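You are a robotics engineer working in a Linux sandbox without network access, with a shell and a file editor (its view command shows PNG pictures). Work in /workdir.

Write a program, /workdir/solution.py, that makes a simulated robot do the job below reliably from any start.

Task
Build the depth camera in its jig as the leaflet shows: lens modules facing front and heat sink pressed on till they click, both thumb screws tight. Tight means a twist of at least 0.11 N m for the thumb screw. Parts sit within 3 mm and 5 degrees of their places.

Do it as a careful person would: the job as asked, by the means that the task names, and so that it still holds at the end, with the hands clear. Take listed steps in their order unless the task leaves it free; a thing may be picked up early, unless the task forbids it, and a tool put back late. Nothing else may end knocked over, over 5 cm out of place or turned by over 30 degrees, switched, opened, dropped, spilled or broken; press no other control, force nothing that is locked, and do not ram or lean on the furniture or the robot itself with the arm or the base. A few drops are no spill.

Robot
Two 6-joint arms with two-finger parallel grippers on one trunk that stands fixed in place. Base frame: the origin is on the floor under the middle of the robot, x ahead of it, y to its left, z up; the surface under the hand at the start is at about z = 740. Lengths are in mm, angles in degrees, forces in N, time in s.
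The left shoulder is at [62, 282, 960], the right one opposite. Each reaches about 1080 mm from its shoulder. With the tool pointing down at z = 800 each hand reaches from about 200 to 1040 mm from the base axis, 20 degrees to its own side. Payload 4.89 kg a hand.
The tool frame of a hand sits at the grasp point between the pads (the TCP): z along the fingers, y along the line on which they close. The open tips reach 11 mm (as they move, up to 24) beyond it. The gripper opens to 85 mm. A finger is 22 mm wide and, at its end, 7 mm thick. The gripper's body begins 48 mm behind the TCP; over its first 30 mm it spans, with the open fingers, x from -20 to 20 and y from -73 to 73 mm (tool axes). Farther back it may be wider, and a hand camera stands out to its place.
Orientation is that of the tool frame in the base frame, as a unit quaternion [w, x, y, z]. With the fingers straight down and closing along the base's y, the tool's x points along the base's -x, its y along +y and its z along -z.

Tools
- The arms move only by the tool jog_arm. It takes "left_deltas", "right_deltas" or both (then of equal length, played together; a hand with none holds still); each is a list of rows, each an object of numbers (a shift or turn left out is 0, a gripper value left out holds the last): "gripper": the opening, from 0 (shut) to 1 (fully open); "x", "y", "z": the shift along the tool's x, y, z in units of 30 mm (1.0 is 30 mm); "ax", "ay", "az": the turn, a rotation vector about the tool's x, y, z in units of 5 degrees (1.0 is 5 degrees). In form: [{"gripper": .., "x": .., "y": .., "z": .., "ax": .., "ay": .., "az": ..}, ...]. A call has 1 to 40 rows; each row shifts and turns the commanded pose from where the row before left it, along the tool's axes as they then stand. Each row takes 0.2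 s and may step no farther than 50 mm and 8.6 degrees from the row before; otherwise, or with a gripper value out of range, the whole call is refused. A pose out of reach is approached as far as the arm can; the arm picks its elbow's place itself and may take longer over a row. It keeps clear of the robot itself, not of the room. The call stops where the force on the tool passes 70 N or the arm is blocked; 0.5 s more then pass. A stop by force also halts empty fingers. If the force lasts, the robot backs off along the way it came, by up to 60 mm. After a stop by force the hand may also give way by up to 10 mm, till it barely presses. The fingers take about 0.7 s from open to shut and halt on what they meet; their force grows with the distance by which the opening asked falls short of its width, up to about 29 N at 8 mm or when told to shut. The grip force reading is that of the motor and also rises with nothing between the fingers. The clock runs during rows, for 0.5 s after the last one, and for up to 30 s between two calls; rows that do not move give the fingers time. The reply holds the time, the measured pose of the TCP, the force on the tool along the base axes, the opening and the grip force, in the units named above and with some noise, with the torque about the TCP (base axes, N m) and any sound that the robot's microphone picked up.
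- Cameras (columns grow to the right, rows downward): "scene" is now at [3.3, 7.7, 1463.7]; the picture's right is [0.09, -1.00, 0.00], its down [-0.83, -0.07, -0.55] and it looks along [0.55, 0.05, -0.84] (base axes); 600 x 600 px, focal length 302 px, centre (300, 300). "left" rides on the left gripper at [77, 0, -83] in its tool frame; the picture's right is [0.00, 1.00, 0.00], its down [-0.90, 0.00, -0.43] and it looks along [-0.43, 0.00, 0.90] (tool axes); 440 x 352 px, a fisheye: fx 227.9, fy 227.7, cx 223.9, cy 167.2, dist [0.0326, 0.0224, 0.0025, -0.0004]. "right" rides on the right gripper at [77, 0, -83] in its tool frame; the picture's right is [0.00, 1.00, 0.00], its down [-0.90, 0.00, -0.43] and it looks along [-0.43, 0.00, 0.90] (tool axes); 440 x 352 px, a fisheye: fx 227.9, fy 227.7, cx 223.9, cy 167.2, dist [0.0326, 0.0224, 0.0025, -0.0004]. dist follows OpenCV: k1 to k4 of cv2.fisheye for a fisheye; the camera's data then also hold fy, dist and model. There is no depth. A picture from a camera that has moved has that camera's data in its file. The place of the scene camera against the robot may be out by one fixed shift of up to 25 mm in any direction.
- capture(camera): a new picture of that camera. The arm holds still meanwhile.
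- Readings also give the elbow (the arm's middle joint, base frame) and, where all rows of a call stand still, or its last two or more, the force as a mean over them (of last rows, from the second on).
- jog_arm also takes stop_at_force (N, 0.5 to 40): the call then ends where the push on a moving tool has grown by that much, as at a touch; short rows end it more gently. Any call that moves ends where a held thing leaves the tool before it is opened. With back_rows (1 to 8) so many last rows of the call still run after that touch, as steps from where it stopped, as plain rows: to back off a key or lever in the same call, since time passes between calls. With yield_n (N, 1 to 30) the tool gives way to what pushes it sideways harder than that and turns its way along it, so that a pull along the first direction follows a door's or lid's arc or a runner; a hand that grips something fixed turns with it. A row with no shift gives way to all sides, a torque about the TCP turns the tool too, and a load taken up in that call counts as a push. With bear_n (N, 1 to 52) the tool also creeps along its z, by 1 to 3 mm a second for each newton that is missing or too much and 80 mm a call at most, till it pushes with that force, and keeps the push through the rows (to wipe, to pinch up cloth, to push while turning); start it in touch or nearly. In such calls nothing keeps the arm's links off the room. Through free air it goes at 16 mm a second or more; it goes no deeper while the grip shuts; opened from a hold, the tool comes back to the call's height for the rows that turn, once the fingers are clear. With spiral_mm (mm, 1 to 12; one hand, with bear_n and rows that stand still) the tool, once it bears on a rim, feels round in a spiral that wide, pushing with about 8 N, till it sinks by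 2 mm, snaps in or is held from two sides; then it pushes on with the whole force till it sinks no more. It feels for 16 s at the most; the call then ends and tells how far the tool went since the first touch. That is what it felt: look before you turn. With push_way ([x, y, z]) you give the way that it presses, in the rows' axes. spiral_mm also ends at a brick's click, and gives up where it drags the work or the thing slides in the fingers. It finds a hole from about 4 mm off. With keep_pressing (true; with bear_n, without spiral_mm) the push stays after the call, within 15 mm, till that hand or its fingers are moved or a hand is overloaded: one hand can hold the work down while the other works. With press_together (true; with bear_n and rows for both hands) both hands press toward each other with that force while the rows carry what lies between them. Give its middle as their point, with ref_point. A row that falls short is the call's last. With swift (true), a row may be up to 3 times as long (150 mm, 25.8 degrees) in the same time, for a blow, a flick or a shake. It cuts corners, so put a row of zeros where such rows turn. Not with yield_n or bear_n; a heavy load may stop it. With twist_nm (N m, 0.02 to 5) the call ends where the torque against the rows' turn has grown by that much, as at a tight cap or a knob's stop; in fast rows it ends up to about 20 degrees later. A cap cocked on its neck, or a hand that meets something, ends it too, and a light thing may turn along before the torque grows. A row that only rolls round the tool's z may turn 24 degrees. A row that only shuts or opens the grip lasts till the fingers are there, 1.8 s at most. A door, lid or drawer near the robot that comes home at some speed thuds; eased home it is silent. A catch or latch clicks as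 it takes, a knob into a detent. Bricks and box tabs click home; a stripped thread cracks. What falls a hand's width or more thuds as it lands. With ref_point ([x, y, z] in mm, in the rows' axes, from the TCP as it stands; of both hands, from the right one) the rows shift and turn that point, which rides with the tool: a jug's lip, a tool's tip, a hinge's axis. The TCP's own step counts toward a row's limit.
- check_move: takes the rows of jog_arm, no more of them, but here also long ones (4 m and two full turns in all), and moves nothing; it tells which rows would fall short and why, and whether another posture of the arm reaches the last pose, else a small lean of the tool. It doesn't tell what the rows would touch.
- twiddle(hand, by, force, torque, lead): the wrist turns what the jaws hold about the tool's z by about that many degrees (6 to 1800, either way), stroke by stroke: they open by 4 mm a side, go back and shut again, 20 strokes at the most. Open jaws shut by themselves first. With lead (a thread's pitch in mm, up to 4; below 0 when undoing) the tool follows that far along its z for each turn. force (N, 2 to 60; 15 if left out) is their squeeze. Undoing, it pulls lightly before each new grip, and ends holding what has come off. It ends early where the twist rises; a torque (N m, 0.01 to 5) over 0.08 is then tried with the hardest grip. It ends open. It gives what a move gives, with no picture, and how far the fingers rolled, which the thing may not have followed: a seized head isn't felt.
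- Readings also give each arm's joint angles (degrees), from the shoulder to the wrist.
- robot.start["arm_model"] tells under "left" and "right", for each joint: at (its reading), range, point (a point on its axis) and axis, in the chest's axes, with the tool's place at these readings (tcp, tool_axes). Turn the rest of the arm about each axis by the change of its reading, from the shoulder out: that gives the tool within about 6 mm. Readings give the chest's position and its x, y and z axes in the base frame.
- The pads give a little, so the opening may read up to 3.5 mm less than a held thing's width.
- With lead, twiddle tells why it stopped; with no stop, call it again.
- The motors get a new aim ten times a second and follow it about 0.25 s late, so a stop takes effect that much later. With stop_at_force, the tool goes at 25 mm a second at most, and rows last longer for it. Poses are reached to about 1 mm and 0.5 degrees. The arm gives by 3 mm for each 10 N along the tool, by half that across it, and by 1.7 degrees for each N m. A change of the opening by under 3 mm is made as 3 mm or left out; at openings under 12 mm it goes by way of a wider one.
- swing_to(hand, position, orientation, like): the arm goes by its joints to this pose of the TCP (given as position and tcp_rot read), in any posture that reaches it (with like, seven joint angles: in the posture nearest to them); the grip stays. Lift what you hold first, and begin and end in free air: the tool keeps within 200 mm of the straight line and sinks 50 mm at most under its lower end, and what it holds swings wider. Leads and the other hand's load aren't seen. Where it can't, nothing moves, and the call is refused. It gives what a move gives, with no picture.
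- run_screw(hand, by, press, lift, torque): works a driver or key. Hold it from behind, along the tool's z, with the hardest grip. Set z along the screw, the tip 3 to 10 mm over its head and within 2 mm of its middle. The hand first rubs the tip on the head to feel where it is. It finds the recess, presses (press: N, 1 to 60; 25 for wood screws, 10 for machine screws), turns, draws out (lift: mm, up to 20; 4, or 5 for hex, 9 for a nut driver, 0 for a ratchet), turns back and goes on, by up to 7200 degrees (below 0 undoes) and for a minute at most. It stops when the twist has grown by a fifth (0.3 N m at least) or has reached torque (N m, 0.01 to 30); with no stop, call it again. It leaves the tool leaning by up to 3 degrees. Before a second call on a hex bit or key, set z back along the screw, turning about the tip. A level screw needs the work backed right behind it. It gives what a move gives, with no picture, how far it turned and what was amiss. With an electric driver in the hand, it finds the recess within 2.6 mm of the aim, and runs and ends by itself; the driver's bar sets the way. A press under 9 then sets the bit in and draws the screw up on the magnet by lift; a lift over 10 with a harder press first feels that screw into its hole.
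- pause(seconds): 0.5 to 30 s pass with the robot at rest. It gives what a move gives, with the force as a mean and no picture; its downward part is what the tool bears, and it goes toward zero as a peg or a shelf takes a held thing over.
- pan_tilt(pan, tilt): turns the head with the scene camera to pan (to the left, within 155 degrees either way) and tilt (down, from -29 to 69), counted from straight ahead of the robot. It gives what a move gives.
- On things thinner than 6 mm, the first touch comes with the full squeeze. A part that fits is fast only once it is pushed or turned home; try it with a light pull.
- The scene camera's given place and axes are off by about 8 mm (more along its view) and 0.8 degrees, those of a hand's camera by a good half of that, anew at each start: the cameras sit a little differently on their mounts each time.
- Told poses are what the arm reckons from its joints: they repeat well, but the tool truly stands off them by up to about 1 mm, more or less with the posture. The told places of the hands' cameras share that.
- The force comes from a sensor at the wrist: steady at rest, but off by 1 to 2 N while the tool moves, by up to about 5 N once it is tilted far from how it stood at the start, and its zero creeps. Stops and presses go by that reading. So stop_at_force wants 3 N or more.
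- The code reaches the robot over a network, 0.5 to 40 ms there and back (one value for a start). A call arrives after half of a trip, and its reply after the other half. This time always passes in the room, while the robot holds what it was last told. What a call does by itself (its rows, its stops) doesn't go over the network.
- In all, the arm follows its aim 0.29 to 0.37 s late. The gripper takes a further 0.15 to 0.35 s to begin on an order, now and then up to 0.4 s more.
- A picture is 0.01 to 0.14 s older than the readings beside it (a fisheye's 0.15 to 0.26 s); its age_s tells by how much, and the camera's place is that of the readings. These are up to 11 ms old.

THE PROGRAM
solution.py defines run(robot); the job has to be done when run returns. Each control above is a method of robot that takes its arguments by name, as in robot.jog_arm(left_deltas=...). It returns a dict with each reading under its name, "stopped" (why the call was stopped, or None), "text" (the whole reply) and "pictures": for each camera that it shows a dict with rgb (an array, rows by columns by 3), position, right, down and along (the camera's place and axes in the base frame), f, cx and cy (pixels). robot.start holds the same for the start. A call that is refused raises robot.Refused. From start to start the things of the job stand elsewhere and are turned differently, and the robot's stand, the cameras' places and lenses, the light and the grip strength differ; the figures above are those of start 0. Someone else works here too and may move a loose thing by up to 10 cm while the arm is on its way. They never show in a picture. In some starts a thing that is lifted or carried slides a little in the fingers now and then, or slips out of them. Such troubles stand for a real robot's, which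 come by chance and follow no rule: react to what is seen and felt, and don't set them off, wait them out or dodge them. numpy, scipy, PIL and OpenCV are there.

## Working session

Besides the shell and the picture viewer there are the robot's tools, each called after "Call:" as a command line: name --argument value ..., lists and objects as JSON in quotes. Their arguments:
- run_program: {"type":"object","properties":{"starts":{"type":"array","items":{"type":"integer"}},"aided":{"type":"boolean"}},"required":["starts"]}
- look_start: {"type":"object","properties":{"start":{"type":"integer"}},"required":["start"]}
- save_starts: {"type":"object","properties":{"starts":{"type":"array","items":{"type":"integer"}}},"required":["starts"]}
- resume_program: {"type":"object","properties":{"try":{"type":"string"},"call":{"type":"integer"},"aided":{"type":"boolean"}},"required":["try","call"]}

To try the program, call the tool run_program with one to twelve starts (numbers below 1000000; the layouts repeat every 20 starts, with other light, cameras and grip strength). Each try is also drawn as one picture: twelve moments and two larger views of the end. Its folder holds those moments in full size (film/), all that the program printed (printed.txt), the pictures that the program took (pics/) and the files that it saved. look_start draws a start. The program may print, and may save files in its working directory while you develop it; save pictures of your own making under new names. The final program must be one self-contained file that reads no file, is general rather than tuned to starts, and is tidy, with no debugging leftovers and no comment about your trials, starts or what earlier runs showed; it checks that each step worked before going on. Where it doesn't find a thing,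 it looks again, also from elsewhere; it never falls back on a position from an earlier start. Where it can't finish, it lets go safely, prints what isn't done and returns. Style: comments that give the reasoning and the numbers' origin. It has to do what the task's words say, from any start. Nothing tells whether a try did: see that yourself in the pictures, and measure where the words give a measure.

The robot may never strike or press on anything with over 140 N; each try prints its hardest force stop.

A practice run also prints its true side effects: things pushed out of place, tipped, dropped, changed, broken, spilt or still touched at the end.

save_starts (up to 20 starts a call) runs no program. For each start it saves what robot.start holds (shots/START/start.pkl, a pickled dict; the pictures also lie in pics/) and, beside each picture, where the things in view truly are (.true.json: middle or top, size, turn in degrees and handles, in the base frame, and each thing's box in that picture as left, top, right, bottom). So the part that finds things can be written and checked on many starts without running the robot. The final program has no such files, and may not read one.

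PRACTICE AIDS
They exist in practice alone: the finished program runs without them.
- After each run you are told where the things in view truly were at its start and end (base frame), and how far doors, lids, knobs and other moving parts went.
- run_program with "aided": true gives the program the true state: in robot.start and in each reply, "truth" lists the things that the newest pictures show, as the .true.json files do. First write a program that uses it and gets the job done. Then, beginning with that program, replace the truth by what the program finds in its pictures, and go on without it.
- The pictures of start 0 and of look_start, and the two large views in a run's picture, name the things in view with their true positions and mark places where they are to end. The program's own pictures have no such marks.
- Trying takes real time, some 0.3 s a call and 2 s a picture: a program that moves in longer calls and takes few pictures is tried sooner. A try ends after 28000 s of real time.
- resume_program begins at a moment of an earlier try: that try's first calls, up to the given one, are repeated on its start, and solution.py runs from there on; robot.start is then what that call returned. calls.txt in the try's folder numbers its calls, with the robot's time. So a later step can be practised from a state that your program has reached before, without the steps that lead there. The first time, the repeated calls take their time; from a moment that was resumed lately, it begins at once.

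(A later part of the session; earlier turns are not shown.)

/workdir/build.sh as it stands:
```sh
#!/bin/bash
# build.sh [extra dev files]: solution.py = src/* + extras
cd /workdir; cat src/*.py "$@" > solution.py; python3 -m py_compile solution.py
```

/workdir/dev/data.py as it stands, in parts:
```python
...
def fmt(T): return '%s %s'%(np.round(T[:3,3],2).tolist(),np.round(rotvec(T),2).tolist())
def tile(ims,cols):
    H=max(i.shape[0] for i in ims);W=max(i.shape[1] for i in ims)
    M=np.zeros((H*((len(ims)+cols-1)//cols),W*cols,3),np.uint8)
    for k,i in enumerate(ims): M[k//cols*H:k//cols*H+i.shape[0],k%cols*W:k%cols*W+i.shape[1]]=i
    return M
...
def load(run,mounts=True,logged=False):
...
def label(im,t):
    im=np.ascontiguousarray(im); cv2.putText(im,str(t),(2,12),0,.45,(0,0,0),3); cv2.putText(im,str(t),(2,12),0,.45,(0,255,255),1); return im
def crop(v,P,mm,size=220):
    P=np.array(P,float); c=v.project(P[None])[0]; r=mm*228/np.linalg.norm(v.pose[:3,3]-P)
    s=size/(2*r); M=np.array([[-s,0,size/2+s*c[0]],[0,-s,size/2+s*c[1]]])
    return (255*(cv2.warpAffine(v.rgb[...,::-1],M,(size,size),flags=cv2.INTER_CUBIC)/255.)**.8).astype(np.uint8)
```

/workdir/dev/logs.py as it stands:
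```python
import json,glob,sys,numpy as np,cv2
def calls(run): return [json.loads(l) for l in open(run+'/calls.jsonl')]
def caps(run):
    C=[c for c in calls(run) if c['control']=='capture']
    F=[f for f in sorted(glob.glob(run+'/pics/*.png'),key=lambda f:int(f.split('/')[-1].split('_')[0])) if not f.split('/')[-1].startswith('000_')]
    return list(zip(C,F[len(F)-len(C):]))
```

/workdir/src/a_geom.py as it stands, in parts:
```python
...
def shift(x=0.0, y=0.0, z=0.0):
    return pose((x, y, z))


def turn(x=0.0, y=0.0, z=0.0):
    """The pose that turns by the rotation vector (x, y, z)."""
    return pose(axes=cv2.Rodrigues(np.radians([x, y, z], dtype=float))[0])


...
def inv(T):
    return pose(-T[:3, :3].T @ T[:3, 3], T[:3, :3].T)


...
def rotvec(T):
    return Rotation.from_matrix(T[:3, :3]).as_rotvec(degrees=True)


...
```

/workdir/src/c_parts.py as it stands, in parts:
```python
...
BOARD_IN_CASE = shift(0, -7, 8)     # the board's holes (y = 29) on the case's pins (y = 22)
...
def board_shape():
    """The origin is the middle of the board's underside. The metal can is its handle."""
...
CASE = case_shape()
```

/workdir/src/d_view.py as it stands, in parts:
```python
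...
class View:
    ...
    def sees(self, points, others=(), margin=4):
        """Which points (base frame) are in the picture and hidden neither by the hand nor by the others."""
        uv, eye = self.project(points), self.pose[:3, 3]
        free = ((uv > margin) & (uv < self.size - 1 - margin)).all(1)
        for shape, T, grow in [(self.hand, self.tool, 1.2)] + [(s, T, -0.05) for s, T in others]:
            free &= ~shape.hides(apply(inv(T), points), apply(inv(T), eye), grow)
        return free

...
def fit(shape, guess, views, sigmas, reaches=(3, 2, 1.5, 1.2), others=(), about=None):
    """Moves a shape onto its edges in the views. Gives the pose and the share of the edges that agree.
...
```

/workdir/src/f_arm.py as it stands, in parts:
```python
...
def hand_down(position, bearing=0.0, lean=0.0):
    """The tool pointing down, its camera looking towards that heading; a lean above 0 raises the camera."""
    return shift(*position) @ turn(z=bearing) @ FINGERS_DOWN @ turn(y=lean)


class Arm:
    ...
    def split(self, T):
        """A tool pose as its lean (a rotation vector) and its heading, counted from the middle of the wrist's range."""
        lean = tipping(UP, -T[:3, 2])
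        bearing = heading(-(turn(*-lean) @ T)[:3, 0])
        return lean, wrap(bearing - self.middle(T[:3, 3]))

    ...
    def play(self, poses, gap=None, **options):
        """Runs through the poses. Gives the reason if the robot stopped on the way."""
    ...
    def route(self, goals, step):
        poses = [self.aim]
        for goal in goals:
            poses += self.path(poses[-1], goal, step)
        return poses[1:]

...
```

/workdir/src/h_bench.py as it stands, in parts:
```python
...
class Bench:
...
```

```bash
cd /workdir && for s in 23 26 27; do echo == $s; grep -E "^(hover|in hand|base|lowered|spiral|confirm|The )|heard" runs/013_start$s/printed.txt | grep -v "is fitted" | cut -c1-170 | head -48; done
```

```text
== 23
hover circuit board [0.01, -0.22, -0.02] [-0.0, 0.0, -0.02] share 0.77 paint 0.55
in hand circuit board tight [-0.3, 0.02, 0.04] [0.23, 0.6, 0.09] 0.61 loose [-1.17, -0.11, -0.49] [0.09, -0.49, 0.2] 0.71 paint 0.62 gap 12.0
base [-0.25, 0.13, 0.02] [-0.0, -0.0, 0.08] 0.84
lowered 0.72 dxy [ 0.26 -0.22] F [ 0.2 -0.7  1.6]
confirm circuit board [-0.94, -0.14, 0.34] [-0.67, 0.01, 0.09] beside 0.9 above 0.3 turned 0.7 share 0.73 paint 0.48
hover red lens module [-0.22, 0.06, 0.0] [-0.0, -0.0, 0.04] share 0.88 paint 0.91
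in hand red lens module tight [0.21, 0.08, -0.02] [0.03, 0.54, 0.02] 0.78 loose [0.99, 0.05, -0.94] [0.0, 1.73, 0.06] 0.84 paint 0.45 gap 21.6
base [-0.72, -0.26, 0.02] [0.0, -0.0, 0.02] 0.78
lowered 1.11 dxy [ 0.33 -0.06] F [-0.5 -0.   1.8]
   >> 138.6 heard: snap
confirm red lens module [-0.86, -0.1, 0.52] [0.21, -0.09, 0.09] beside 0.9 above 0.5 turned 0.2 share 0.65 paint 0.59
hover yellow lens module [0.0, 0.0, 0.0] [0.0, 0.0, 0.0] share 0.00 paint -0.95
The yellow lens module: it is no longer where it was.
hover yellow lens module [0.41, 0.04, 0.0] [0.0, -0.0, -0.15] share 0.86 paint 0.81
in hand yellow lens module tight [0.67, 0.0, -0.01] [0.0, 0.31, 0.02] 0.85 loose [1.48, 0.01, -1.21] [0.01, 0.42, 0.02] 0.88 paint 0.74 gap 21.6
base [0.15, -0.23, 0.01] [0.0, -0.0, -0.17] 0.74
lowered 0.11 dxy [-0.52 -0.4 ] F [-0.2 -0.2  1.3]
   >> 226.1 heard: snap
confirm yellow lens module [-0.24, -0.59, 0.4] [0.6, -0.08, 0.11] beside 0.7 above 0.4 turned 0.6 share 0.71 paint 0.69
hover blue lens module [0.51, 0.01, 0.0] [-0.0, -0.0, 0.08] share 0.88 paint 0.83
in hand blue lens module tight [0.63, -0.05, 0.0] [-0.01, 0.17, 0.01] 0.75 loose [1.07, -0.03, -0.57] [-0.01, 0.37, 0.02] 0.76 paint 0.81 gap 21.6
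base [0.21, -0.48, 0.01] [0.0, 0.0, -0.05] 0.67
lowered 0.20 dxy [0.27 0.03] F [-0.3  0.3  0.8]
   >> 271.2 heard: snap
confirm blue lens module [-0.12, -0.69, 0.71] [0.17, 0.37, -0.29] beside 0.7 above 0.7 turned 0.5 share 0.57 paint 0.71
hover heat sink [-0.16, -0.01, -0.0] [0.0, 0.0, 0.2] share 0.81 paint 0.31
in hand heat sink tight [-0.55, 0.0, -0.04] [0.03, 0.07, -0.03] 0.87 loose [-0.27, 0.0, -0.35] [0.03, 0.32, -0.03] 0.87 paint 0.08 gap 36.1
base [-0.32, -0.01, 0.01] [-0.0, 0.0, -0.08] 0.50
lowered 1.28 dxy [0.22 0.18] F [-0.4 -0.4  1. ]
spiral 1.78 dxy [-0.68 -2.92] F [-0.  -0.4  7.8]
   >> 321.8 heard: snap
confirm heat sink [-0.39, -0.63, -1.08] [-0.43, 0.15, -0.12] beside 0.7 above -1.1 turned 0.5 share 0.82 paint 0.46
hover face plate [-0.14, -0.07, 0.0] [-0.0, 0.0, 0.07] share 0.85 paint 0.87
in hand face plate tight [-0.12, -0.05, -0.01] [-0.09, 0.0, 0.02] 0.75 loose [0.14, -0.08, -0.35] [-0.12, 3.77, 0.03] 0.72 paint 0.78 gap 3.9
base [0.36, 0.01, -0.04] [-0.0, 0.0, 0.0] 0.80
lowered 30.15 dxy [-0.12 -0.32] F [-0.3 -0.6  0.2]
spiral -0.55 dxy [0.98 0.48] F [-0.3  0.   5.2]
confirm face plate [0.25, -0.87, 3.03] [-0.14, -0.12, -0.08] beside 0.9 above 3.0 turned 0.2 share 0.82 paint 0.77
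The face plate: it is 0.9 mm beside its seat, 3.0 mm above it and turned by 0 degrees.
hover face plate [-0.98, -0.15, 0.0] [-0.0, -0.0, 0.33] share 0.74 paint 0.90
confirm face plate [0.04, -0.4, 1.67] [-0.46, 0.26, 0.27] beside 0.3 above 1.7 turned 0.6 share 0.83 paint 0.79
hover cover [-0.06, 0.25, 0.0] [-0.0, 0.0, -0.04] share 0.83 paint 0.86
in hand cover tight [-0.42, -0.04, -0.03] [-0.14, 0.06, 0.08] 0.68 loose [-0.43, -0.04, -0.06] [-0.14, 0.07, 0.07] 0.69 paint 0.75 gap 16.0
base [-0.03, 0.07, 0.0] [-0.0, 0.0, 0.04] 0.87
lowered 0.17 dxy [ 0.47 -0.05] F [ 0.3 -0.6  2. ]
confirm cover [0.16, 0.49, -0.07] [-0.28, -0.17, -0.36] beside 0.5 above -0.1 turned 0.5 share 0.83 paint 0.88
hover left thumb screw [-0.01, -0.14, 0.0] [-0.0, -0.0, 0.0] share 0.68 paint 0.78
in hand left thumb screw tight [-0.06, 0.03, 0.02] [0.0, -0.02, 0.0] 0.52 loose [-0.43, 0.03, 0.14] [0.0, 7.38, -0.0] 0.58 paint 0.68 gap 17.6
== 26
hover circuit board [0.21, -0.03, -0.01] [-0.0, -0.01, -0.12] share 0.79 paint 0.61
in hand circuit board tight [0.4, 0.21, 0.13] [-0.33, 0.08, -0.0] 0.75 loose [0.31, 0.21, 0.33] [-0.3, 0.15, -0.03] 0.75 paint 0.53 gap 12.1
base [0.28, 0.22, -0.0] [-0.0, 0.0, -0.03] 0.87
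lowered 0.79 dxy [ 0.08 -0.07] F [-0.3  0.   1.5]
confirm circuit board [0.51, -0.12, 0.21] [-0.48, 0.13, 0.24] beside 0.5 above 0.2 turned 0.5 share 0.73 paint 0.50
hover red lens module [0.4, -0.29, 0.0] [-0.0, 0.0, 0.23] share 0.87 paint 0.89
in hand red lens module tight [-0.45, -0.0, -0.05] [-0.02, -0.13, -0.02] 0.78 loose [0.19, 0.03, -1.02] [-0.03, -0.74, -0.0] 0.79 paint 0.88 gap 21.6
base [0.64, 0.26, 0.01] [0.0, -0.0, -0.02] 0.73
lowered -0.20 dxy [0.01 0.59] F [ 0.4 -0.5  0.6]
   >> 136.6 heard: snap
confirm red lens module [-0.66, 0.61, 0.55] [0.02, -0.45, -0.62] beside 1.0 above 0.5 turned 0.8 share 0.60 paint 0.61
hover yellow lens module [-0.34, -0.39, 0.0] [0.0, -0.0, 0.2] share 0.84 paint 0.83
in hand yellow lens module tight [0.49, 0.05, -0.01] [0.0, 0.29, 0.02] 0.79 loose [1.38, -0.03, -1.29] [0.01, 0.46, 0.0] 0.82 paint 0.70 gap 21.6
base [0.81, 0.2, 0.01] [0.0, -0.0, -0.06] 0.66
lowered 0.36 dxy [-0.12 -0.55] F [ 0.6 -0.4  1. ]
   >> 204.9 heard: snap
confirm yellow lens module [0.74, -0.25, 0.43] [0.61, 0.2, -0.1] beside 0.8 above 0.4 turned 0.7 share 0.69 paint 0.70
hover blue lens module [0.0, 0.18, -0.0] [0.0, 0.0, -0.19] share 0.85 paint 0.81
in hand blue lens module tight [0.8, 0.09, 0.07] [0.01, 0.06, 0.0] 0.71 loose [-0.01, 0.06, 1.24] [0.01, 1.17, -0.0] 0.73 paint 0.87 gap 21.6
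base [0.84, -0.19, 0.01] [0.0, 0.0, 0.11] 0.68
lowered 1.08 dxy [-0.11 -0.35] F [ 0.7 -0.6  1.4]
   >> 253.7 heard: snap
confirm blue lens module [0.86, -0.33, 0.55] [0.42, 0.4, 0.22] beside 1.0 above 0.5 turned 0.6 share 0.60 paint 0.68
hover heat sink [-0.15, -0.01, 0.0] [-0.0, -0.0, 0.01] share 0.80 paint 0.39
in hand heat sink tight [-0.39, -0.0, -0.02] [-0.07, 0.2, 0.09] 0.83 loose [-0.31, 0.0, -0.06] [-0.08, 0.6, 0.09] 0.83 paint 0.10 gap 36.0
base [0.96, -0.95, 0.01] [-0.0, 0.0, 0.16] 0.57
lowered 1.50 dxy [ 0.63 -0.28] F [-0.3  0.   1. ]
spiral 1.50 dxy [0.23 3.32] F [0.7 1.  7.6]
   >> 307.8 heard: snap
confirm heat sink [0.48, -0.03, 0.03] [0.08, 0.72, -0.41] beside 0.6 above 0.0 turned 0.8 share 0.82 paint 0.51
hover face plate [-0.4, 0.31, 0.0] [-0.0, 0.0, -0.32] share 0.76 paint 0.86
in hand face plate tight [-0.01, -0.05, -0.01] [-0.03, -0.0, 0.03] 0.49 loose [5.16, -0.07, -3.58] [-0.0, -1.8, 0.02] 0.62 paint 0.78 gap 4.1
base [-0.16, -0.54, -0.01] [-0.0, -0.0, 0.11] 0.82
lowered 35.12 dxy [ 0.18 -0.57] F [-0.2 -0.8  0.5]
spiral 2.72 dxy [ 0.18 -4.27] F [-0.2 -2.5  6.7]
The face plate: it stands 2.7 mm too high.
hover face plate [0.04, -0.17, -0.0] [0.0, -0.0, 0.04] share 0.53 paint 0.92
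confirm face plate [-0.22, -0.33, 2.23] [0.0, 0.38, 0.36] beside 0.4 above 2.2 turned 0.5 share 0.79 paint 0.79
hover cover [0.0, 0.01, -0.01] [-0.0, -0.0, 0.05] share 0.82 paint 0.88
in hand cover tight [0.39, 0.14, -0.23] [-0.03, 0.07, 0.01] 0.61 loose [0.5, 0.17, -0.6] [-0.05, 0.06, -0.05] 0.65 paint 0.66 gap 16.0
base [-0.37, 0.12, -0.0] [-0.0, -0.0, 0.06] 0.82
lowered 0.02 dxy [-0.24  0.26] F [ 0.3 -0.5  1.5]
confirm cover [-0.2, 0.29, 0.11] [-0.12, -0.02, 0.5] beside 0.4 above 0.1 turned 0.5 share 0.78 paint 0.87
hover left thumb screw [0.14, -0.15, 0.0] [-0.0, -0.0, 0.0] share 0.64 paint 0.79
in hand left thumb screw tight [-0.55, -0.04, -0.02] [0.0, -0.02, 0.0] 0.52 loose [-1.35, -0.07, 1.03] [0.0, -1.86, 0.0] 0.56 paint 0.61 gap 18.0
base [0.28, 0.39, 0.01] [-0.0, -0.0, -0.03] 0.74
lowered 0.15 dxy [-0.26 -0.45] F [ 0.  -0.1  1.4]
confirm left thumb screw [-0.22, -0.61, 0.29] [-0.01, -0.03, 0.0] beside 0.6 above 0.3 turned 0.0 share 0.71 paint 0.78
== 27
hover circuit board [-0.06, 0.28, 0.0] [-0.0, 0.0, 0.2] share 0.76 paint 0.63
The circuit board: the fingers shut to 0.0 mm, not to 12.
hover circuit board [-0.16, -0.39, 0.0] [-0.0, 0.0, 0.17] share 0.73 paint 0.63
in hand circuit board tight [-0.24, -0.03, -0.24] [0.05, -0.15, -0.1] 0.72 loose [0.18, -0.03, -0.71] [-0.01, -0.45, -0.03] 0.75 paint 0.56 gap 12.1
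base [0.06, -0.07, 0.02] [-0.0, 0.0, -0.06] 0.82
lowered 0.80 dxy [ 0.01 -0.26] F [-0.2 -0.2  1. ]
confirm circuit board [0.41, 0.07, 0.1] [-0.65, -0.01, -0.02] beside 0.4 above 0.1 turned 0.7 share 0.71 paint 0.49
hover red lens module [0.29, -0.03, 0.0] [-0.0, -0.0, -0.18] share 0.88 paint 0.91
in hand red lens module tight [-0.01, -0.15, -0.05] [-0.03, 0.33, -0.01] 0.73 loose [0.68, -0.09, -1.13] [-0.03, 0.95, -0.0] 0.77 paint 0.84 gap 21.7
base [0.44, -0.44, 0.01] [0.0, -0.0, -0.04] 0.68
lowered -0.54 dxy [ 0.29 -0.5 ] F [-0.4  0.   1.4]
   >> 162.0 heard: snap
confirm red lens module [0.31, 0.18, 0.47] [-0.0, -0.45, 0.09] beside 0.3 above 0.5 turned 0.5 share 0.61 paint 0.62
hover yellow lens module [0.2, -0.1, 0.0] [-0.0, -0.0, -0.18] share 0.88 paint 0.74
in hand yellow lens module tight [-0.01, -0.2, -0.04] [-0.06, 0.35, 0.01] 0.72 loose [1.09, -0.11, -1.8] [-0.05, 0.88, 0.03] 0.80 paint 0.64 gap 21.7
base [0.28, 0.31, 0.01] [0.0, 0.0, -0.07] 0.67
lowered 0.45 dxy [0.36 0.63] F [0.1 0.3 1. ]
   >> 205.8 heard: snap
confirm yellow lens module [-0.42, 0.68, 0.52] [0.23, -0.44, 0.21] beside 0.8 above 0.5 turned 0.5 share 0.65 paint 0.50
hover blue lens module [0.14, 0.1, 0.0] [0.0, -0.0, -0.03] share 0.88 paint 0.81
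in hand blue lens module tight [-0.48, -0.09, -0.03] [-0.01, -0.02, -0.02] 0.65 loose [-0.53, -0.1, 0.01] [-0.0, -0.14, -0.03] 0.65 paint 0.78 gap 21.7
base [-0.48, 1.0, 0.01] [0.0, 0.0, -0.01] 0.68
lowered 0.03 dxy [ 0.36 -0.04] F [-0.7 -0.2  0.7]
   >> 250.5 heard: snap
confirm blue lens module [-0.3, 1.0, 0.18] [-0.08, -0.78, 0.07] beside 1.1 above 0.2 turned 0.8 share 0.55 paint 0.73
hover heat sink [-0.06, 0.24, -0.0] [0.0, -0.0, -0.15] share 0.82 paint 0.92
in hand heat sink tight [-0.03, 0.0, 0.01] [0.06, 0.28, -0.07] 0.86 loose [-0.1, 0.0, 0.17] [0.06, 0.84, -0.07] 0.86 paint -0.03 gap 36.0
base [-0.88, 1.14, 0.01] [-0.0, 0.0, -0.13] 0.59
lowered 1.83 dxy [-0.22  0.13] F [0.1 0.  1. ]
spiral 1.93 dxy [-2.92  0.23] F [-0.7 -0.2  7.7]
   >> 303.4 heard: snap
confirm heat sink [0.44, 1.57, 1.31] [0.63, -0.02, 0.5] beside 1.5 above 1.3 turned 0.8 share 0.81 paint 0.51
hover face plate [-0.7, 0.41, 0.0] [-0.0, 0.0, 0.38] share 0.59 paint 0.85
in hand face plate tight [-0.03, -0.0, -0.0] [-0.07, 0.05, 0.1] 0.73 loose [-0.8, 0.0, 0.09] [-0.08, 3.14, 0.06] 0.73 paint 0.61 gap 4.0
base [-0.36, -0.07, -0.0] [0.0, 0.0, 0.07] 0.80
lowered -1.24 dxy [-0.15 -0.36] F [-0.3 -0.2  2.6]
confirm face plate [0.24, -0.65, 1.98] [0.07, -0.14, 0.49] beside 0.7 above 2.0 turned 0.5 share 0.78 paint 0.69
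hover cover [0.14, 0.3, 0.0] [-0.0, -0.0, 0.09] share 0.70 paint 0.67
in hand cover tight [1.05, -0.08, -0.15] [-0.06, -0.19, -0.06] 0.60 loose [1.19, -0.07, -0.56] [-0.03, -0.27, -0.13] 0.64 paint 0.72 gap 16.1
base [0.14, 0.05, 0.0] [0.0, 0.0, 0.06] 0.82
lowered 0.15 dxy [0.09 0.23] F [-0.  -0.3  0.7]
confirm cover [-0.17, -0.08, 0.55] [-0.26, -0.12, 0.29] beside 0.2 above 0.5 turned 0.4 share 0.70 paint 0.64
hover left thumb screw [0.03, 0.11, -0.0] [0.0, -0.0, -0.0] share 0.62 paint 0.64
in hand left thumb screw tight [-0.13, 0.06, 0.02] [0.0, -0.02, 0.0] 0.46 loose [-1.97, 0.03, 2.52] [-0.0, -1.95, -0.0] 0.55 paint 0.57 gap 18.0
base [-0.02, 0.62, 0.01] [-0.0, -0.0, 0.03] 0.71
lowered 0.61 dxy [0.36 0.02] F [-0.  -0.6  0.7]
confirm left thumb screw [-0.03, -0.71, 0.42] [-0.0, -0.01, 0.0] beside 0.6 above 0.4 turned 0.0 share 0.69 paint 0.69
hover right thumb screw [-0.1, -0.11, -0.0] [-0.0, -0.0, 0.0] share 0.55 paint 0.66
```

```bash
cd /workdir && cat > dev/r1.py <<'E'
exec(open('/workdir/dev/data.py').read())
run=sys.argv[1]
arms,V=load(run,logged=True)
case=shift(float(sys.argv[2]),float(sys.argv[3]),750)@turn(z=-90)
B=board_shape(); home=case@BOARD_IN_CASE
i=0
while i<len(V):
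    v=V[i]
    if 'look_closely' in v.stack:
        g=[v]
        while i+1<len(V) and V[i+1].stack==v.stack and len(g)<(2 if 'confirm' in v.stack else 3): i+=1; g.append(V[i])
        if np.linalg.norm(g[0].tool[:2,3]-case[:2,3])<130:
            R=[fit(B,shift(x,0,z)@home,g,[2,2,2,1.5,1.5,2],others=[(CASE,case)]) for x in(-2,0,2) for z in(0,2)]
            R.sort(key=lambda r:-r[1])
            print(g[0].name,[s for s in v.stack if s in('confirm','find')],[(fmt(inv(home)@T),round(s,2)) for T,s in R[:2]])
    i+=1
E
python3 dev/r1.py runs/013_start22 694.7 -20 | cut -c1-200
cat > dev/r2.py <<'E'
exec(open('/workdir/dev/data.py').read())
C=calls(sys.argv[1])
for k,(c,n) in enumerate(zip(C,C[1:])):
    if c['control']=='jog_arm' and int(sys.argv[2])<=k<int(sys.argv[3]):
        s=c['side']; p=np.array(c[s+'_position'])+c['offset']; a=np.array(n['aim'])[:3,3]
        print(k,c['clock'],c['stack'][1:4],c['args'],'p',p.round(1),'p-aim',(p-a).round(2),(c['stopped'] or '')[:20])
E
python3 dev/r2.py runs/013_start22 28 75 | cut -c1-210
```

```text
067_left ['confirm'] [('[-1.27, 1.01, 0.16] [-0.16, -0.14, -0.13]', np.float64(0.74)), ('[-0.78, 1.47, -0.83] [0.43, -0.73, -0.04]', np.float64(0.67))]
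103_left ['confirm'] [('[-1.47, 0.72, 0.13] [-0.27, -0.07, -0.7]', np.float64(0.7)), ('[-1.48, 0.71, 0.14] [-0.27, -0.07, -0.69]', np.float64(0.7))]
136_left ['find'] [('[0.08, -1.41, -0.12] [0.0, -0.12, 0.16]', np.float64(0.58)), ('[0.05, -1.38, -0.13] [-0.04, -0.17, 0.24]', np.float64(0.58))]
161_left ['find'] [('[0.6, -1.28, 0.68] [0.14, -0.1, -0.02]', np.float64(0.61)), ('[0.59, -1.28, 0.65] [0.19, -0.1, -0.02]', np.float64(0.61))]
190_left ['confirm'] [('[0.25, 0.86, 0.09] [-0.18, -0.18, 0.25]', np.float64(0.61)), ('[0.26, 0.95, 0.02] [-0.19, -0.17, 0.16]', np.float64(0.6))]
226_left ['confirm'] [('[-1.34, 1.54, -0.74] [0.45, -0.31, 0.17]', np.float64(0.52)), ('[-0.43, 1.21, -0.36] [0.45, 1.11, 1.18]', np.float64(0.48))]
262_left ['confirm'] [('[1.07, -1.17, -0.0] [0.21, -0.02, 0.11]', np.float64(0.52)), ('[1.07, -1.21, 0.01] [0.09, -0.04, 0.11]', np.float64(0.52))]
307_right ['find'] [('[0.39, -1.33, 4.13] [-0.7, 4.46, 0.94]', np.float64(0.37)), ('[0.41, -1.52, 4.25] [-1.0, 4.42, 0.96]', np.float64(0.37))]
321_right ['find'] [('[0.29, -1.22, 4.0] [0.46, 4.73, 0.55]', np.float64(0.39)), ('[0.26, -1.36, 3.64] [-0.42, 3.93, 0.88]', np.float64(0.37))]
343_right ['find'] [('[-0.06, -1.27, 3.74] [0.14, 4.49, 0.68]', np.float64(0.41)), ('[-0.05, -1.21, 3.46] [0.02, 4.24, 0.64]', np.float64(0.41))]
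356_right ['find'] [('[0.02, -1.26, 4.54] [-0.44, 4.57, 0.72]', np.float64(0.42)), ('[0.01, -1.23, 3.8] [-0.88, 3.3, 0.82]', np.float64(0.4))]
378_right ['find'] [('[0.18, -1.24, 4.21] [-0.61, 4.59, 0.95]', np.float64(0.42)), ('[0.12, -0.99, 3.74] [-0.31, 4.46, 0.9]', np.float64(0.41))]
403_right ['find'] [('[0.47, -3.28, 6.07] [-0.83, 2.32, 1.11]', np.float64(0.35)), ('[0.3, -1.52, 4.19] [0.5, 1.85, 0.26]', np.float64(0.35))]
416_right ['find'] [('[0.47, -2.48, 6.25] [-0.11, 2.74, 0.68]', np.float64(0.42)), ('[0.47, -2.58, 5.77] [-0.87, 1.54, 0.84]', np.float64(0.4))]
430_right ['find'] [('[0.61, -2.04, 5.41] [0.37, 2.74, 0.65]', np.float64(0.31)), ('[0.68, -3.07, 5.19] [-2.84, 1.22, 0.43]', np.float64(0.26))]
445_right ['find'] [('[0.48, -2.22, 5.67] [-0.21, 2.63, 0.38]', np.float64(0.4)), ('[0.91, -2.41, 5.14] [-1.53, 0.61, 0.89]', np.float64(0.38))]
479_right ['find'] [('[0.91, -2.92, 5.94] [-1.27, 2.64, 0.78]', np.float64(0.43)), ('[0.64, -2.41, 5.08] [-0.1, 2.07, 0.3]', np.float64(0.4))]
503_right ['find'] [('[0.49, -3.81, 1.12] [-0.44, -0.0, 0.14]', np.float64(0.39)), ('[0.27, -3.09, 1.49] [2.22, 0.39, 0.47]', np.float64(0.37))]
527_right ['find'] [('[0.95, -3.87, 1.39] [-1.69, 0.16, 0.65]', np.float64(0.36)), ('[0.39, -2.1, 0.78] [2.66, -0.19, -0.85]', np.float64(0.32))]
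29 64.2 ['follow', 'travel', 'look'] {'left_deltas': 12} p [638.  171.8 844.1] p-aim [ 1.31 -0.48  0.01] 
32 67.0 ['follow', 'travel', 'look'] {'left_deltas': 11} p [675.6 175.4 838.2] p-aim [ 1.36 -0.53  0.14] 
35 69.9 ['follow', 'travel', 'look'] {'left_deltas': 11} p [639.  179.9 844.5] p-aim [ 1.45 -0.08 -0.02] 
38 84.5 ['follow', 'travel', 'look'] {'left_deltas': 17} p [640.6 178.5 827.9] p-aim [ 1.31 -0.48  0.01] 
40 87.6 ['follow', 'move', 'creep'] {'left_deltas': 12, 'stop_at_force': 6} p [639.5 177.6 783.5] p-aim [ 1.31 -0.48  0.01] 
41 88.9 ['grip', 'take_hold', 'attempt'] {'left_deltas': 1} p [639.5 177.6 783.6] p-aim [ 1.31 -0.48  0.11] 
42 90.5 ['follow', 'move', 'carry'] {'left_deltas': 5, 'stop_at_force': 15} p [639.3 177.6 793.5] p-aim [ 1.11 -0.48  0.01] 
43 95.3 ['follow', 'travel', 'carry'] {'left_deltas': 21} p [692.2 -20.1 834.1] p-aim [ 1.31 -0.48  0.01] 
45 98.2 ['follow', 'move', 'creep'] {'left_deltas': 10, 'stop_at_force': 6} p [692.8 -20.3 796.2] p-aim [ 1.31 -0.48  0.01] 
46 100.5 ['lower', 'insert', 'attempt'] {'left_deltas': 9, 'stop_at_force': 4} p [692.7 -19.1 788.9] p-aim [ 1.31 -0.48  0.01] stopped in row 9 (le
47 102.2 ['grip', 'let_go', 'attempt'] {'left_deltas': 1} p [692.8 -19.  788.9] p-aim [ 1.41 -0.38  0.01] 
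48 104.0 ['follow', 'move', 'let_go'] {'left_deltas': 6} p [692.8 -19.1 823.4] p-aim [ 1.31 -0.48  0.01] 
50 106.6 ['follow', 'travel', 'look'] {'left_deltas': 10} p [684.7 -15.8 849.3] p-aim [ 1.31 -0.48  0.01] 
53 110.5 ['follow', 'travel', 'look'] {'left_deltas': 16} p [684.8 -24.7 849. ] p-aim [ 1.19 -0.69  0.06] 
56 113.2 ['follow', 'travel', 'look'] {'left_deltas': 9} p [536.8 148.2 836.3] p-aim [ 1.31 -0.48  0.01] 
59 116.1 ['follow', 'travel', 'look'] {'left_deltas': 11} p [573.7 152.4 830.2] p-aim [ 1.45 -0.39 -0.32] 
62 118.9 ['follow', 'travel', 'look'] {'left_deltas': 11} p [537.  156.3 836.8] p-aim [ 1.44 -0.54 -0.18] 
65 127.2 ['follow', 'travel', 'look'] {'left_deltas': 11} p [541.5 152.  819.4] p-aim [ 1.31 -0.48  0.01] 
67 130.3 ['follow', 'move', 'creep'] {'left_deltas': 12, 'stop_at_force': 6} p [541.  152.  775.2] p-aim [ 1.31 -0.48  0.01] 
68 131.6 ['grip', 'take_hold', 'attempt'] {'left_deltas': 1} p [541.  152.  775.2] p-aim [ 1.31 -0.48  0.01] 
69 133.2 ['follow', 'move', 'carry'] {'left_deltas': 5, 'stop_at_force': 15} p [541.  152.2 784.6] p-aim [ 1.31 -0.48  0.01] 
70 136.0 ['follow', 'travel', 'carry'] {'left_deltas': 11} p [660.2   9.8 819.8] p-aim [ 1.31 -0.48  0.01] 
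72 138.2 ['follow', 'move', 'creep'] {'left_deltas': 7, 'stop_at_force': 6} p [660.8  11.8 796.4] p-aim [ 1.31 -0.48  0.01] 
73 140.0 ['lower', 'insert', 'attempt'] {'left_deltas': 7, 'stop_at_force': 4} p [659.4  11.7 791.3] p-aim [ 1.31 -0.48  0.01] stopped in row 7 (le
74 141.3 ['press', 'attempt', 'install'] {'left_deltas': 3} p [659.5  11.5 791.1] p-aim [ 1.41 -0.68  2.81] 
```

```bash
cd /workdir && cat > dev/x1.py <<'E'

def run(robot):
    bench=Bench(robot); arm=bench.arms['left']
    def e(tag):
        d=inv(arm.aim)@arm.pose
        print(tag,(arm.pose-arm.aim)[:3,3].round(2),(arm.aim[:3,:3]@rotvec(d)).round(2))
    def go(T,step=35,rest=2,**o):
        P=arm.route([T],step); arm.play(P+P[-1:]*rest,**o)
    rng=np.random.default_rng(1)
    e('start')
    for i in range(5):
        T=hand_down((600+rng.uniform(-80,80),150+rng.uniform(-80,80),930),rng.choice([-90,0,90]))
        go(T); e('far')
        arm.play([arm.aim]*3); e('  rest')
        go(shift(z=-20)@T,5,stop_at_force=6); e('  down20')
        arm.play([shift(z=-20-z)@T for z in (1.2,2.4,3.6)],stop_at_force=4); e('  slow')
        arm.play([shift(0.5,0,-20-z)@T for z in (4.8,6,7.2)],stop_at_force=4); e('  slow+x')
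        arm.play([shift(0.5,0.5,-20-z)@T for z in (8.4,9.6,10.8)]); e('  plain+y')
        arm.play([shift(0.5,0.5,-20-z)@T for z in (10.8,10.8)]); e('  rest')
        arm.play([shift(0.5,0.5,-20-z)@T for z in (14,14)]); e('  down3')
E
./build.sh dev/dbg.py dev/x1.py
```

```text
(no output)
```

Call:
run_program --starts '[22]' --aided true

```text
start 22: the program ran to its end; ended at 59 s after 40 calls; force stops 0; side effects: none; picture: runs/014_start22/film.png
truly, at the start (base frame, mm): circuit board middle [642.0, 176.0, 761.0], turned 53.0 degrees; face plate middle [586.0, -233.0, 761.0], turned -96.0 degrees; camera cover middle [721.0, -201.0, 755.0], turned -80.0 degrees; lens module middle [540.0, 153.0, 754.0], turned -98.0 degrees; lens module middle [573.0, 298.0, 754.0], turned -2.0 degrees; lens module middle [549.0, 217.0, 754.0], turned -98.0 degrees; heat sink middle [659.0, 268.0, 754.0], turned -98.0 degrees; thumb screw middle [661.0, -344.0, 763.0], turned 38.0 degrees; thumb screw middle [729.0, -332.0, 756.0], turned -98.0 degrees; parts pad middle [611.0, 209.0, 746.0], turned -98.0 degrees; parts pad middle [658.0, -271.0, 750.0], turned -96.0 degrees; black plug middle [630.0, 459.0, 746.0], turned -90.0 degrees; treat box lid flap middle [660.0, -439.0, 741.0], turned to 0.0 degrees (shut 90.0, open 0.0); black lead middle [537.0, 505.0, 743.0]; black plug middle [630.0, 551.0, 746.0], turned -90.0 degrees; camera case middle [695.0, -20.0, 768.0], turned -90.0 degrees
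truly, at the end (base frame, mm): circuit board middle [642.0, 176.0, 761.0], turned 53.0 degrees; face plate middle [586.0, -233.0, 761.0], turned -96.0 degrees; camera cover middle [721.0, -201.0, 755.0], turned -80.0 degrees; lens module middle [540.0, 153.0, 754.0], turned -98.0 degrees; lens module middle [573.0, 298.0, 754.0], turned -2.0 degrees; lens module middle [549.0, 217.0, 754.0], turned -98.0 degrees; heat sink middle [659.0, 268.0, 754.0], turned -98.0 degrees; thumb screw middle [661.0, -344.0, 763.0], turned 38.0 degrees; thumb screw middle [729.0, -332.0, 756.0], turned -98.0 degrees; parts pad middle [611.0, 209.0, 746.0], turned -98.0 degrees; camera case middle [695.0, -20.0, 768.0], turned -90.0 degrees; parts pad middle [658.0, -271.0, 750.0], turned -96.0 degrees; treat box lid flap middle [660.0, -439.0, 741.0], turned to 0.0 degrees (shut 90.0, open 0.0); black plug middle [630.0, 459.0, 746.0], turned -90.0 degrees; camera leaflet middle [950.0, -86.0, 873.0], turned -83.0 degrees; treat box lid middle [660.0, -540.0, 741.0], turned to 0.0 degrees (shut 90.0, open 0.0)
truly, parts that move: treat box lid flap turns from 90 (shut) to 0 (open) degrees: 0 at the start, 0 to 0 on the way, 0 at the end; treat box lid turns from 90 (shut) to 0 (open) degrees: 0 at the start, 0 to 0 on the way, 0 at the end; treat box right lid wing turns from 90 (shut) to 0 (open) degrees: 0 at the start, 0 to 0 on the way, 0 at the end
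start [0. 0. 0.] [0. 0. 0.]
far [0.1  0.1  0.79] [ 0.08 -0.24 -0.  ]
  rest [-0.    0.1   0.79] [ 0.08 -0.24  0.16]
  down20 [-0.2   0.3   0.29] [ 0.08 -0.24  0.16]
  slow [-0.    0.1   0.69] [ 0.08 -0.24  0.16]
  slow+x [0.5  0.1  0.99] [ 0.08 -0.24  0.16]
  plain+y [0.3  0.4  0.79] [ 0.08 -0.24  0.16]
  rest [0.4  0.4  0.89] [ 0.08 -0.24  0.16]
  down3 [0.5  0.7  0.89] [ 0.08 -0.24  0.16]
far [-0.3   0.29  0.49] [ 0.08 -0.24  0.16]
  rest [-0.3   0.49  0.59] [ 0.08 -0.24  0.16]
  down20 [0.1  0.09 0.59] [ 0.08 -0.24  0.16]
  slow [ 0.1  -0.11  1.09] [ 0.08 -0.24  0.16]
  slow+x [-0.4  -0.01  0.39] [ 0.08 -0.24  0.16]
  plain+y [-0.2   0.29  0.89] [ 0.08 -0.24  0.16]
  rest [-0.3   0.29  0.89] [ 0.08 -0.24  0.16]
  down3 [-0.5   0.39  1.09] [ 0.08 -0.24  0.16]
far [-0.24  0.15  0.69] [-0.16 -0.   -0.  ]
  rest [-0.14  0.05  0.69] [-0.16 -0.   -0.  ]
  down20 [ 0.06 -0.05  0.29] [-0.16 -0.   -0.  ]
  slow [0.16 0.05 0.59] [-0.16 -0.   -0.  ]
  slow+x [-0.24  0.15  0.69] [-0.16 -0.   -0.  ]
  plain+y [0.06 0.35 0.49] [-0.16 -0.   -0.  ]
  rest [0.06 0.35 0.59] [-0.16 -0.   -0.  ]
  down3 [-0.04  0.45  0.89] [-0.16 -0.   -0.  ]
far [-0.35  0.27 -0.01] [ 0.23  0.11 -0.23]
  rest [-0.35  0.37 -0.01] [ 0.23  0.11 -0.23]
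  down20 [0.45 0.17 0.19] [ 0.23  0.11 -0.23]
  slow [ 0.25  0.47 -0.11] [ 0.23  0.23 -0.23]
  slow+x [-0.15  0.47  0.19] [ 0.23  0.11 -0.23]
  plain+y [ 0.05 -0.33 -0.01] [ 0.23  0.11 -0.23]
  rest [-0.05 -0.23  0.09] [ 0.23  0.11 -0.23]
  down3 [ 0.05 -0.33  0.39] [ 0.23  0.11 -0.23]
far [ 0.33  0.78 -0.31] [ 0.08 -0.24  0.  ]
  rest [ 0.33  0.78 -0.41] [ 0.08 -0.24  0.  ]
  down20 [ 0.23  0.68 -0.11] [ 0.08 -0.24  0.  ]
  slow [ 0.23  0.68 -0.81] [ 0.08 -0.24  0.  ]
  slow+x [-0.37  0.68 -0.31] [ 0.08 -0.24  0.  ]
  plain+y [-0.17  0.28  0.29] [ 0.08 -0.24  0.  ]
  rest [-0.07  0.28  0.29] [ 0.08 -0.24  0.  ]
  down3 [-0.17  0.08  0.39] [ 0.08 -0.24  0.  ]
```

```bash
cd /workdir && python3 - <<'E'
exec(open('/workdir/dev/data.py').read())
C=calls('runs/014_start22')
for c,n in list(zip(C,C[1:]))[:40]:
    print(c['left_position'],np.array(n['aim'])[:3,3].round(2),c['left_joint angles'], c['left_tcp_rot'])
E
```

```text
[603.3, 221.7, 930.8] [601.89 222.07 930.  ] [6.7, 16.6, 0.0, 103.2, 120.0, 90.1, -83.3] [0.001, 0.707, 0.707, 0.002]
[603.2, 221.7, 930.8] [601.89 222.07 930.  ] [6.7, 16.6, 0.0, 103.2, 120.0, 90.1, -83.2] [0.001, 0.706, 0.708, 0.002]
[603.0, 221.9, 910.3] [601.89 222.07 910.  ] [6.7, 18.1, 0.0, 104.7, 123.0, 90.1, -83.2] [0.001, 0.706, 0.708, 0.002]
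[603.2, 221.7, 907.1] [601.89 222.07 906.4 ] [6.7, 18.3, 0.0, 104.9, 123.4, 90.1, -83.2] [0.001, 0.706, 0.708, 0.002]
[604.2, 221.7, 903.8] [602.39 222.07 902.8 ] [6.7, 18.7, 0.0, 104.9, 123.8, 90.1, -83.2] [0.001, 0.706, 0.708, 0.002]
[604.0, 222.5, 900.0] [602.39 222.57 899.2 ] [6.6, 18.9, 0.0, 105.3, 124.4, 90.1, -83.3] [0.001, 0.706, 0.708, 0.002]
[604.1, 222.5, 900.1] [602.39 222.57 899.2 ] [6.6, 18.9, 0.0, 105.3, 124.4, 90.1, -83.3] [0.001, 0.706, 0.708, 0.002]
[604.2, 222.8, 896.9] [602.39 222.57 896.  ] [6.6, 19.2, 0.0, 105.5, 124.9, 90.1, -83.3] [0.001, 0.706, 0.708, 0.002]
[672.8, 119.7, 930.5] [671.78 119.89 930.  ] [14.8, 29.5, 0.0, 84.1, 113.8, 90.1, -75.1] [0.001, 0.706, 0.708, 0.002]
[672.8, 119.9, 930.6] [671.78 119.89 930.  ] [14.8, 29.5, 0.0, 84.1, 113.9, 90.1, -75.1] [0.001, 0.706, 0.708, 0.002]
[673.2, 119.5, 910.6] [671.78 119.89 910.  ] [14.8, 30.7, 0.0, 85.5, 116.4, 90.1, -75.1] [0.001, 0.706, 0.708, 0.002]
[673.2, 119.3, 907.5] [671.78 119.89 906.4 ] [14.8, 30.9, 0.0, 85.7, 116.8, 90.1, -75.1] [0.001, 0.706, 0.708, 0.002]
[673.2, 119.4, 903.2] [672.28 119.89 902.8 ] [14.8, 31.2, 0.0, 86.0, 117.3, 90.1, -75.1] [0.001, 0.706, 0.708, 0.002]
[673.4, 120.2, 900.1] [672.28 120.39 899.2 ] [14.8, 31.3, 0.0, 86.2, 117.7, 90.1, -75.2] [0.001, 0.706, 0.708, 0.002]
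[673.3, 120.2, 900.1] [672.28 120.39 899.2 ] [14.8, 31.3, 0.0, 86.2, 117.7, 90.1, -75.2] [0.001, 0.706, 0.708, 0.002]
[673.1, 120.3, 897.1] [672.28 120.39 896.  ] [14.8, 31.5, 0.0, 86.4, 118.1, 90.1, -75.2] [0.001, 0.706, 0.708, 0.002]
[588.8, 202.1, 930.7] [587.73 202.43 930.  ] [8.8, 15.9, 0.0, 104.1, 120.1, 89.9, -81.2] [0.001, 0.707, 0.707, -0.001]
[588.9, 202.0, 930.7] [587.73 202.43 930.  ] [8.8, 15.9, 0.0, 104.1, 120.0, 89.9, -81.1] [0.001, 0.707, 0.707, -0.001]
[589.1, 201.9, 910.3] [587.73 202.43 910.  ] [8.8, 17.4, 0.0, 105.5, 123.0, 89.9, -81.1] [0.001, 0.707, 0.707, -0.001]
[589.2, 202.0, 907.0] [587.73 202.43 906.4 ] [8.8, 17.7, 0.0, 105.7, 123.4, 89.9, -81.1] [0.001, 0.707, 0.707, -0.001]
[589.3, 202.1, 903.5] [588.23 202.43 902.8 ] [8.8, 18.0, 0.0, 105.9, 123.9, 89.9, -81.2] [0.001, 0.707, 0.707, -0.001]
[589.6, 202.8, 899.7] [588.23 202.93 899.2 ] [8.7, 18.2, 0.0, 106.2, 124.4, 89.9, -81.3] [0.001, 0.707, 0.707, -0.001]
[589.6, 202.8, 899.8] [588.23 202.93 899.2 ] [8.7, 18.2, 0.0, 106.2, 124.4, 89.9, -81.3] [0.001, 0.707, 0.707, -0.001]
[589.5, 202.9, 896.9] [588.23 202.93 896.  ] [8.7, 18.5, 0.0, 106.4, 124.9, 89.9, -81.3] [0.001, 0.707, 0.707, -0.001]
[608.9, 74.2, 930.0] [607.93  74.41 930.  ] [20.3, 25.5, 0.0, 90.4, 115.7, 90.1, 20.2] [-0.001, 0.002, 1.0, 0.002]
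[608.9, 74.3, 930.0] [607.93  74.41 930.  ] [20.3, 25.5, 0.0, 90.4, 115.7, 90.1, 20.1] [-0.001, 0.002, 1.0, 0.002]
[609.7, 74.1, 910.2] [607.93  74.41 910.  ] [20.3, 26.8, 0.0, 91.6, 118.2, 90.1, 20.1] [-0.001, 0.002, 1.0, 0.002]
[609.5, 74.4, 906.3] [607.93  74.41 906.4 ] [20.3, 27.1, 0.0, 91.9, 118.7, 90.1, 20.1] [-0.002, 0.002, 1.0, 0.002]
[609.6, 74.4, 903.0] [608.43  74.41 902.8 ] [20.3, 27.3, 0.0, 92.1, 119.2, 90.1, 20.1] [-0.001, 0.002, 1.0, 0.002]
[609.8, 74.1, 899.2] [608.43  74.91 899.2 ] [20.3, 27.5, 0.0, 92.3, 119.7, 90.1, 20.1] [-0.001, 0.002, 1.0, 0.002]
[609.7, 74.2, 899.3] [608.43  74.91 899.2 ] [20.3, 27.5, 0.0, 92.3, 119.7, 90.1, 20.1] [-0.001, 0.002, 1.0, 0.002]
[609.8, 74.1, 896.4] [608.43  74.91 896.  ] [20.3, 27.7, 0.0, 92.5, 120.1, 90.1, 20.1] [-0.001, 0.002, 1.0, 0.002]
[642.2, 156.4, 929.7] [640.56 156.1  930.  ] [12.3, 24.2, 0.0, 92.5, 116.9, 90.1, 102.3] [-0.002, 0.707, -0.707, 0.001]
[642.2, 156.4, 929.6] [640.56 156.1  930.  ] [12.3, 24.2, 0.0, 92.5, 116.9, 90.1, 102.3] [-0.002, 0.707, -0.707, 0.001]
[642.1, 156.3, 909.9] [640.56 156.1  910.  ] [12.3, 25.5, 0.0, 93.9, 119.5, 90.1, 102.3] [-0.002, 0.707, -0.707, 0.001]
[642.1, 156.3, 905.6] [640.56 156.1  906.4 ] [12.3, 25.7, 0.0, 94.1, 120.0, 90.1, 102.3] [-0.002, 0.707, -0.707, 0.001]
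[642.0, 156.3, 902.5] [641.06 156.1  902.8 ] [12.3, 25.9, 0.0, 94.3, 120.4, 90.1, 102.3] [-0.002, 0.707, -0.707, 0.001]
[642.2, 156.4, 899.5] [641.06 156.6  899.2 ] [12.3, 26.2, 0.0, 94.5, 120.9, 90.1, 102.3] [-0.002, 0.707, -0.707, 0.001]
[642.3, 156.4, 899.5] [641.06 156.6  899.2 ] [12.3, 26.2, 0.0, 94.5, 120.9, 90.1, 102.3] [-0.002, 0.707, -0.707, 0.001]
```

```bash
cd /workdir && cat > dev/r3.py <<'E'
exec(open('/workdir/dev/data.py').read())
# r3 run first last x y z mm : crops
run=sys.argv[1]; arms,V=load(run,logged=True); a,b=int(sys.argv[2]),int(sys.argv[3]); P=[float(x) for x in sys.argv[4:7]]; mm=float(sys.argv[7])
size=int(sys.argv[8]) if len(sys.argv)>8 else 320
ims=[label(crop(v,P,mm,size),v.name+' '+[s for s in v.stack if s not in('look','look_closely')][0]) for v in V if a<=int(v.name.split('_')[0])<=b and v.sees(np.array([P]),margin=-20)[0]|True and np.linalg.norm(v.tool[:3,3]-P)<200]
cv2.imwrite('v/a.png',tile(ims,min(len(ims),1280//size)))
E
python3 dev/r3.py runs/013_start22 255 316 680 -20 770 75
```

```text
(no output)
```

View /workdir/v/a.png

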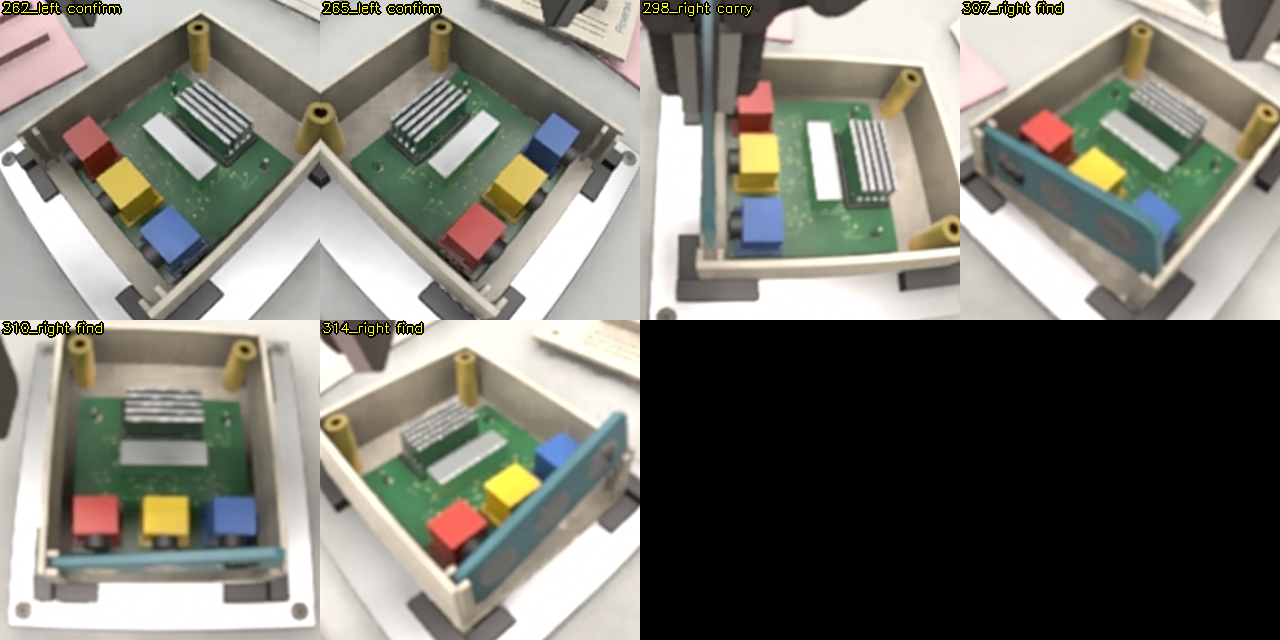

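```bash
cd /workdir && ls runs | grep -E "^00[5-8]"; grep -n -i -A26 "heat\|sink" runs/006_start19/printed.txt | cut -c1-150 | tail -45; for s in 23 26 27; do grep -A14 "^in hand heat" runs/013_start$s/printed.txt | grep -E "press|snap|spiral|lowered" | cut -c1-100; grep "^plan heat" runs/013_start$s/printed.txt | cut -c100-160; done
```

```text
005_start19
006_start19
007_start19
008_start19
lowered 1.28 dxy [0.22 0.18] F [-0.4 -0.4  1. ]
spiral 1.78 dxy [-0.68 -2.92] F [-0.  -0.4  7.8]
   press z 792.87 F [-0.  -0.4  7.8]
   press z 792.67 F [1.7 1.8 6.6]
   press z 792.37 F [ 0.1  2.8 13.2]
   >> 321.8 heard: snap
   press z 790.97 F [-1.2  6.4 18.1]
n 0 roll 11 end [563.81, -18.99, 790.12] [0.03, -180.0, -0.0]
lowered 1.50 dxy [ 0.63 -0.28] F [-0.3  0.   1. ]
spiral 1.50 dxy [0.23 3.32] F [0.7 1.  7.6]
   press z 792.62 F [0.7 1.  7.6]
   press z 792.42 F [ 0.3 -3.6  6.2]
   press z 792.22 F [-1.5 -2.9 13.4]
   >> 307.8 heard: snap
   press z 791.02 F [-2.4 -2.4 18.1]
 roll -21 end [615.32, 129.56, 790.12] [0.48, -180.0, -0.0] l
lowered 1.83 dxy [-0.22  0.13] F [0.1 0.  1. ]
spiral 1.93 dxy [-2.92  0.23] F [-0.7 -0.2  7.7]
   press z 793.07 F [-0.7 -0.2  7.7]
   press z 792.77 F [0.1 0.4 6.4]
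   press z 792.57 F [-1.2  0.4 12.8]
   press z 792.07 F [-0.4  1.4 16.2]
   >> 303.4 heard: snap
   press z 791.27 F [-1.3  1.8 20.8]
n 0 roll 26 end [714.94, 79.38, 790.12] [0.2, 180.0, 0.0] lea
```

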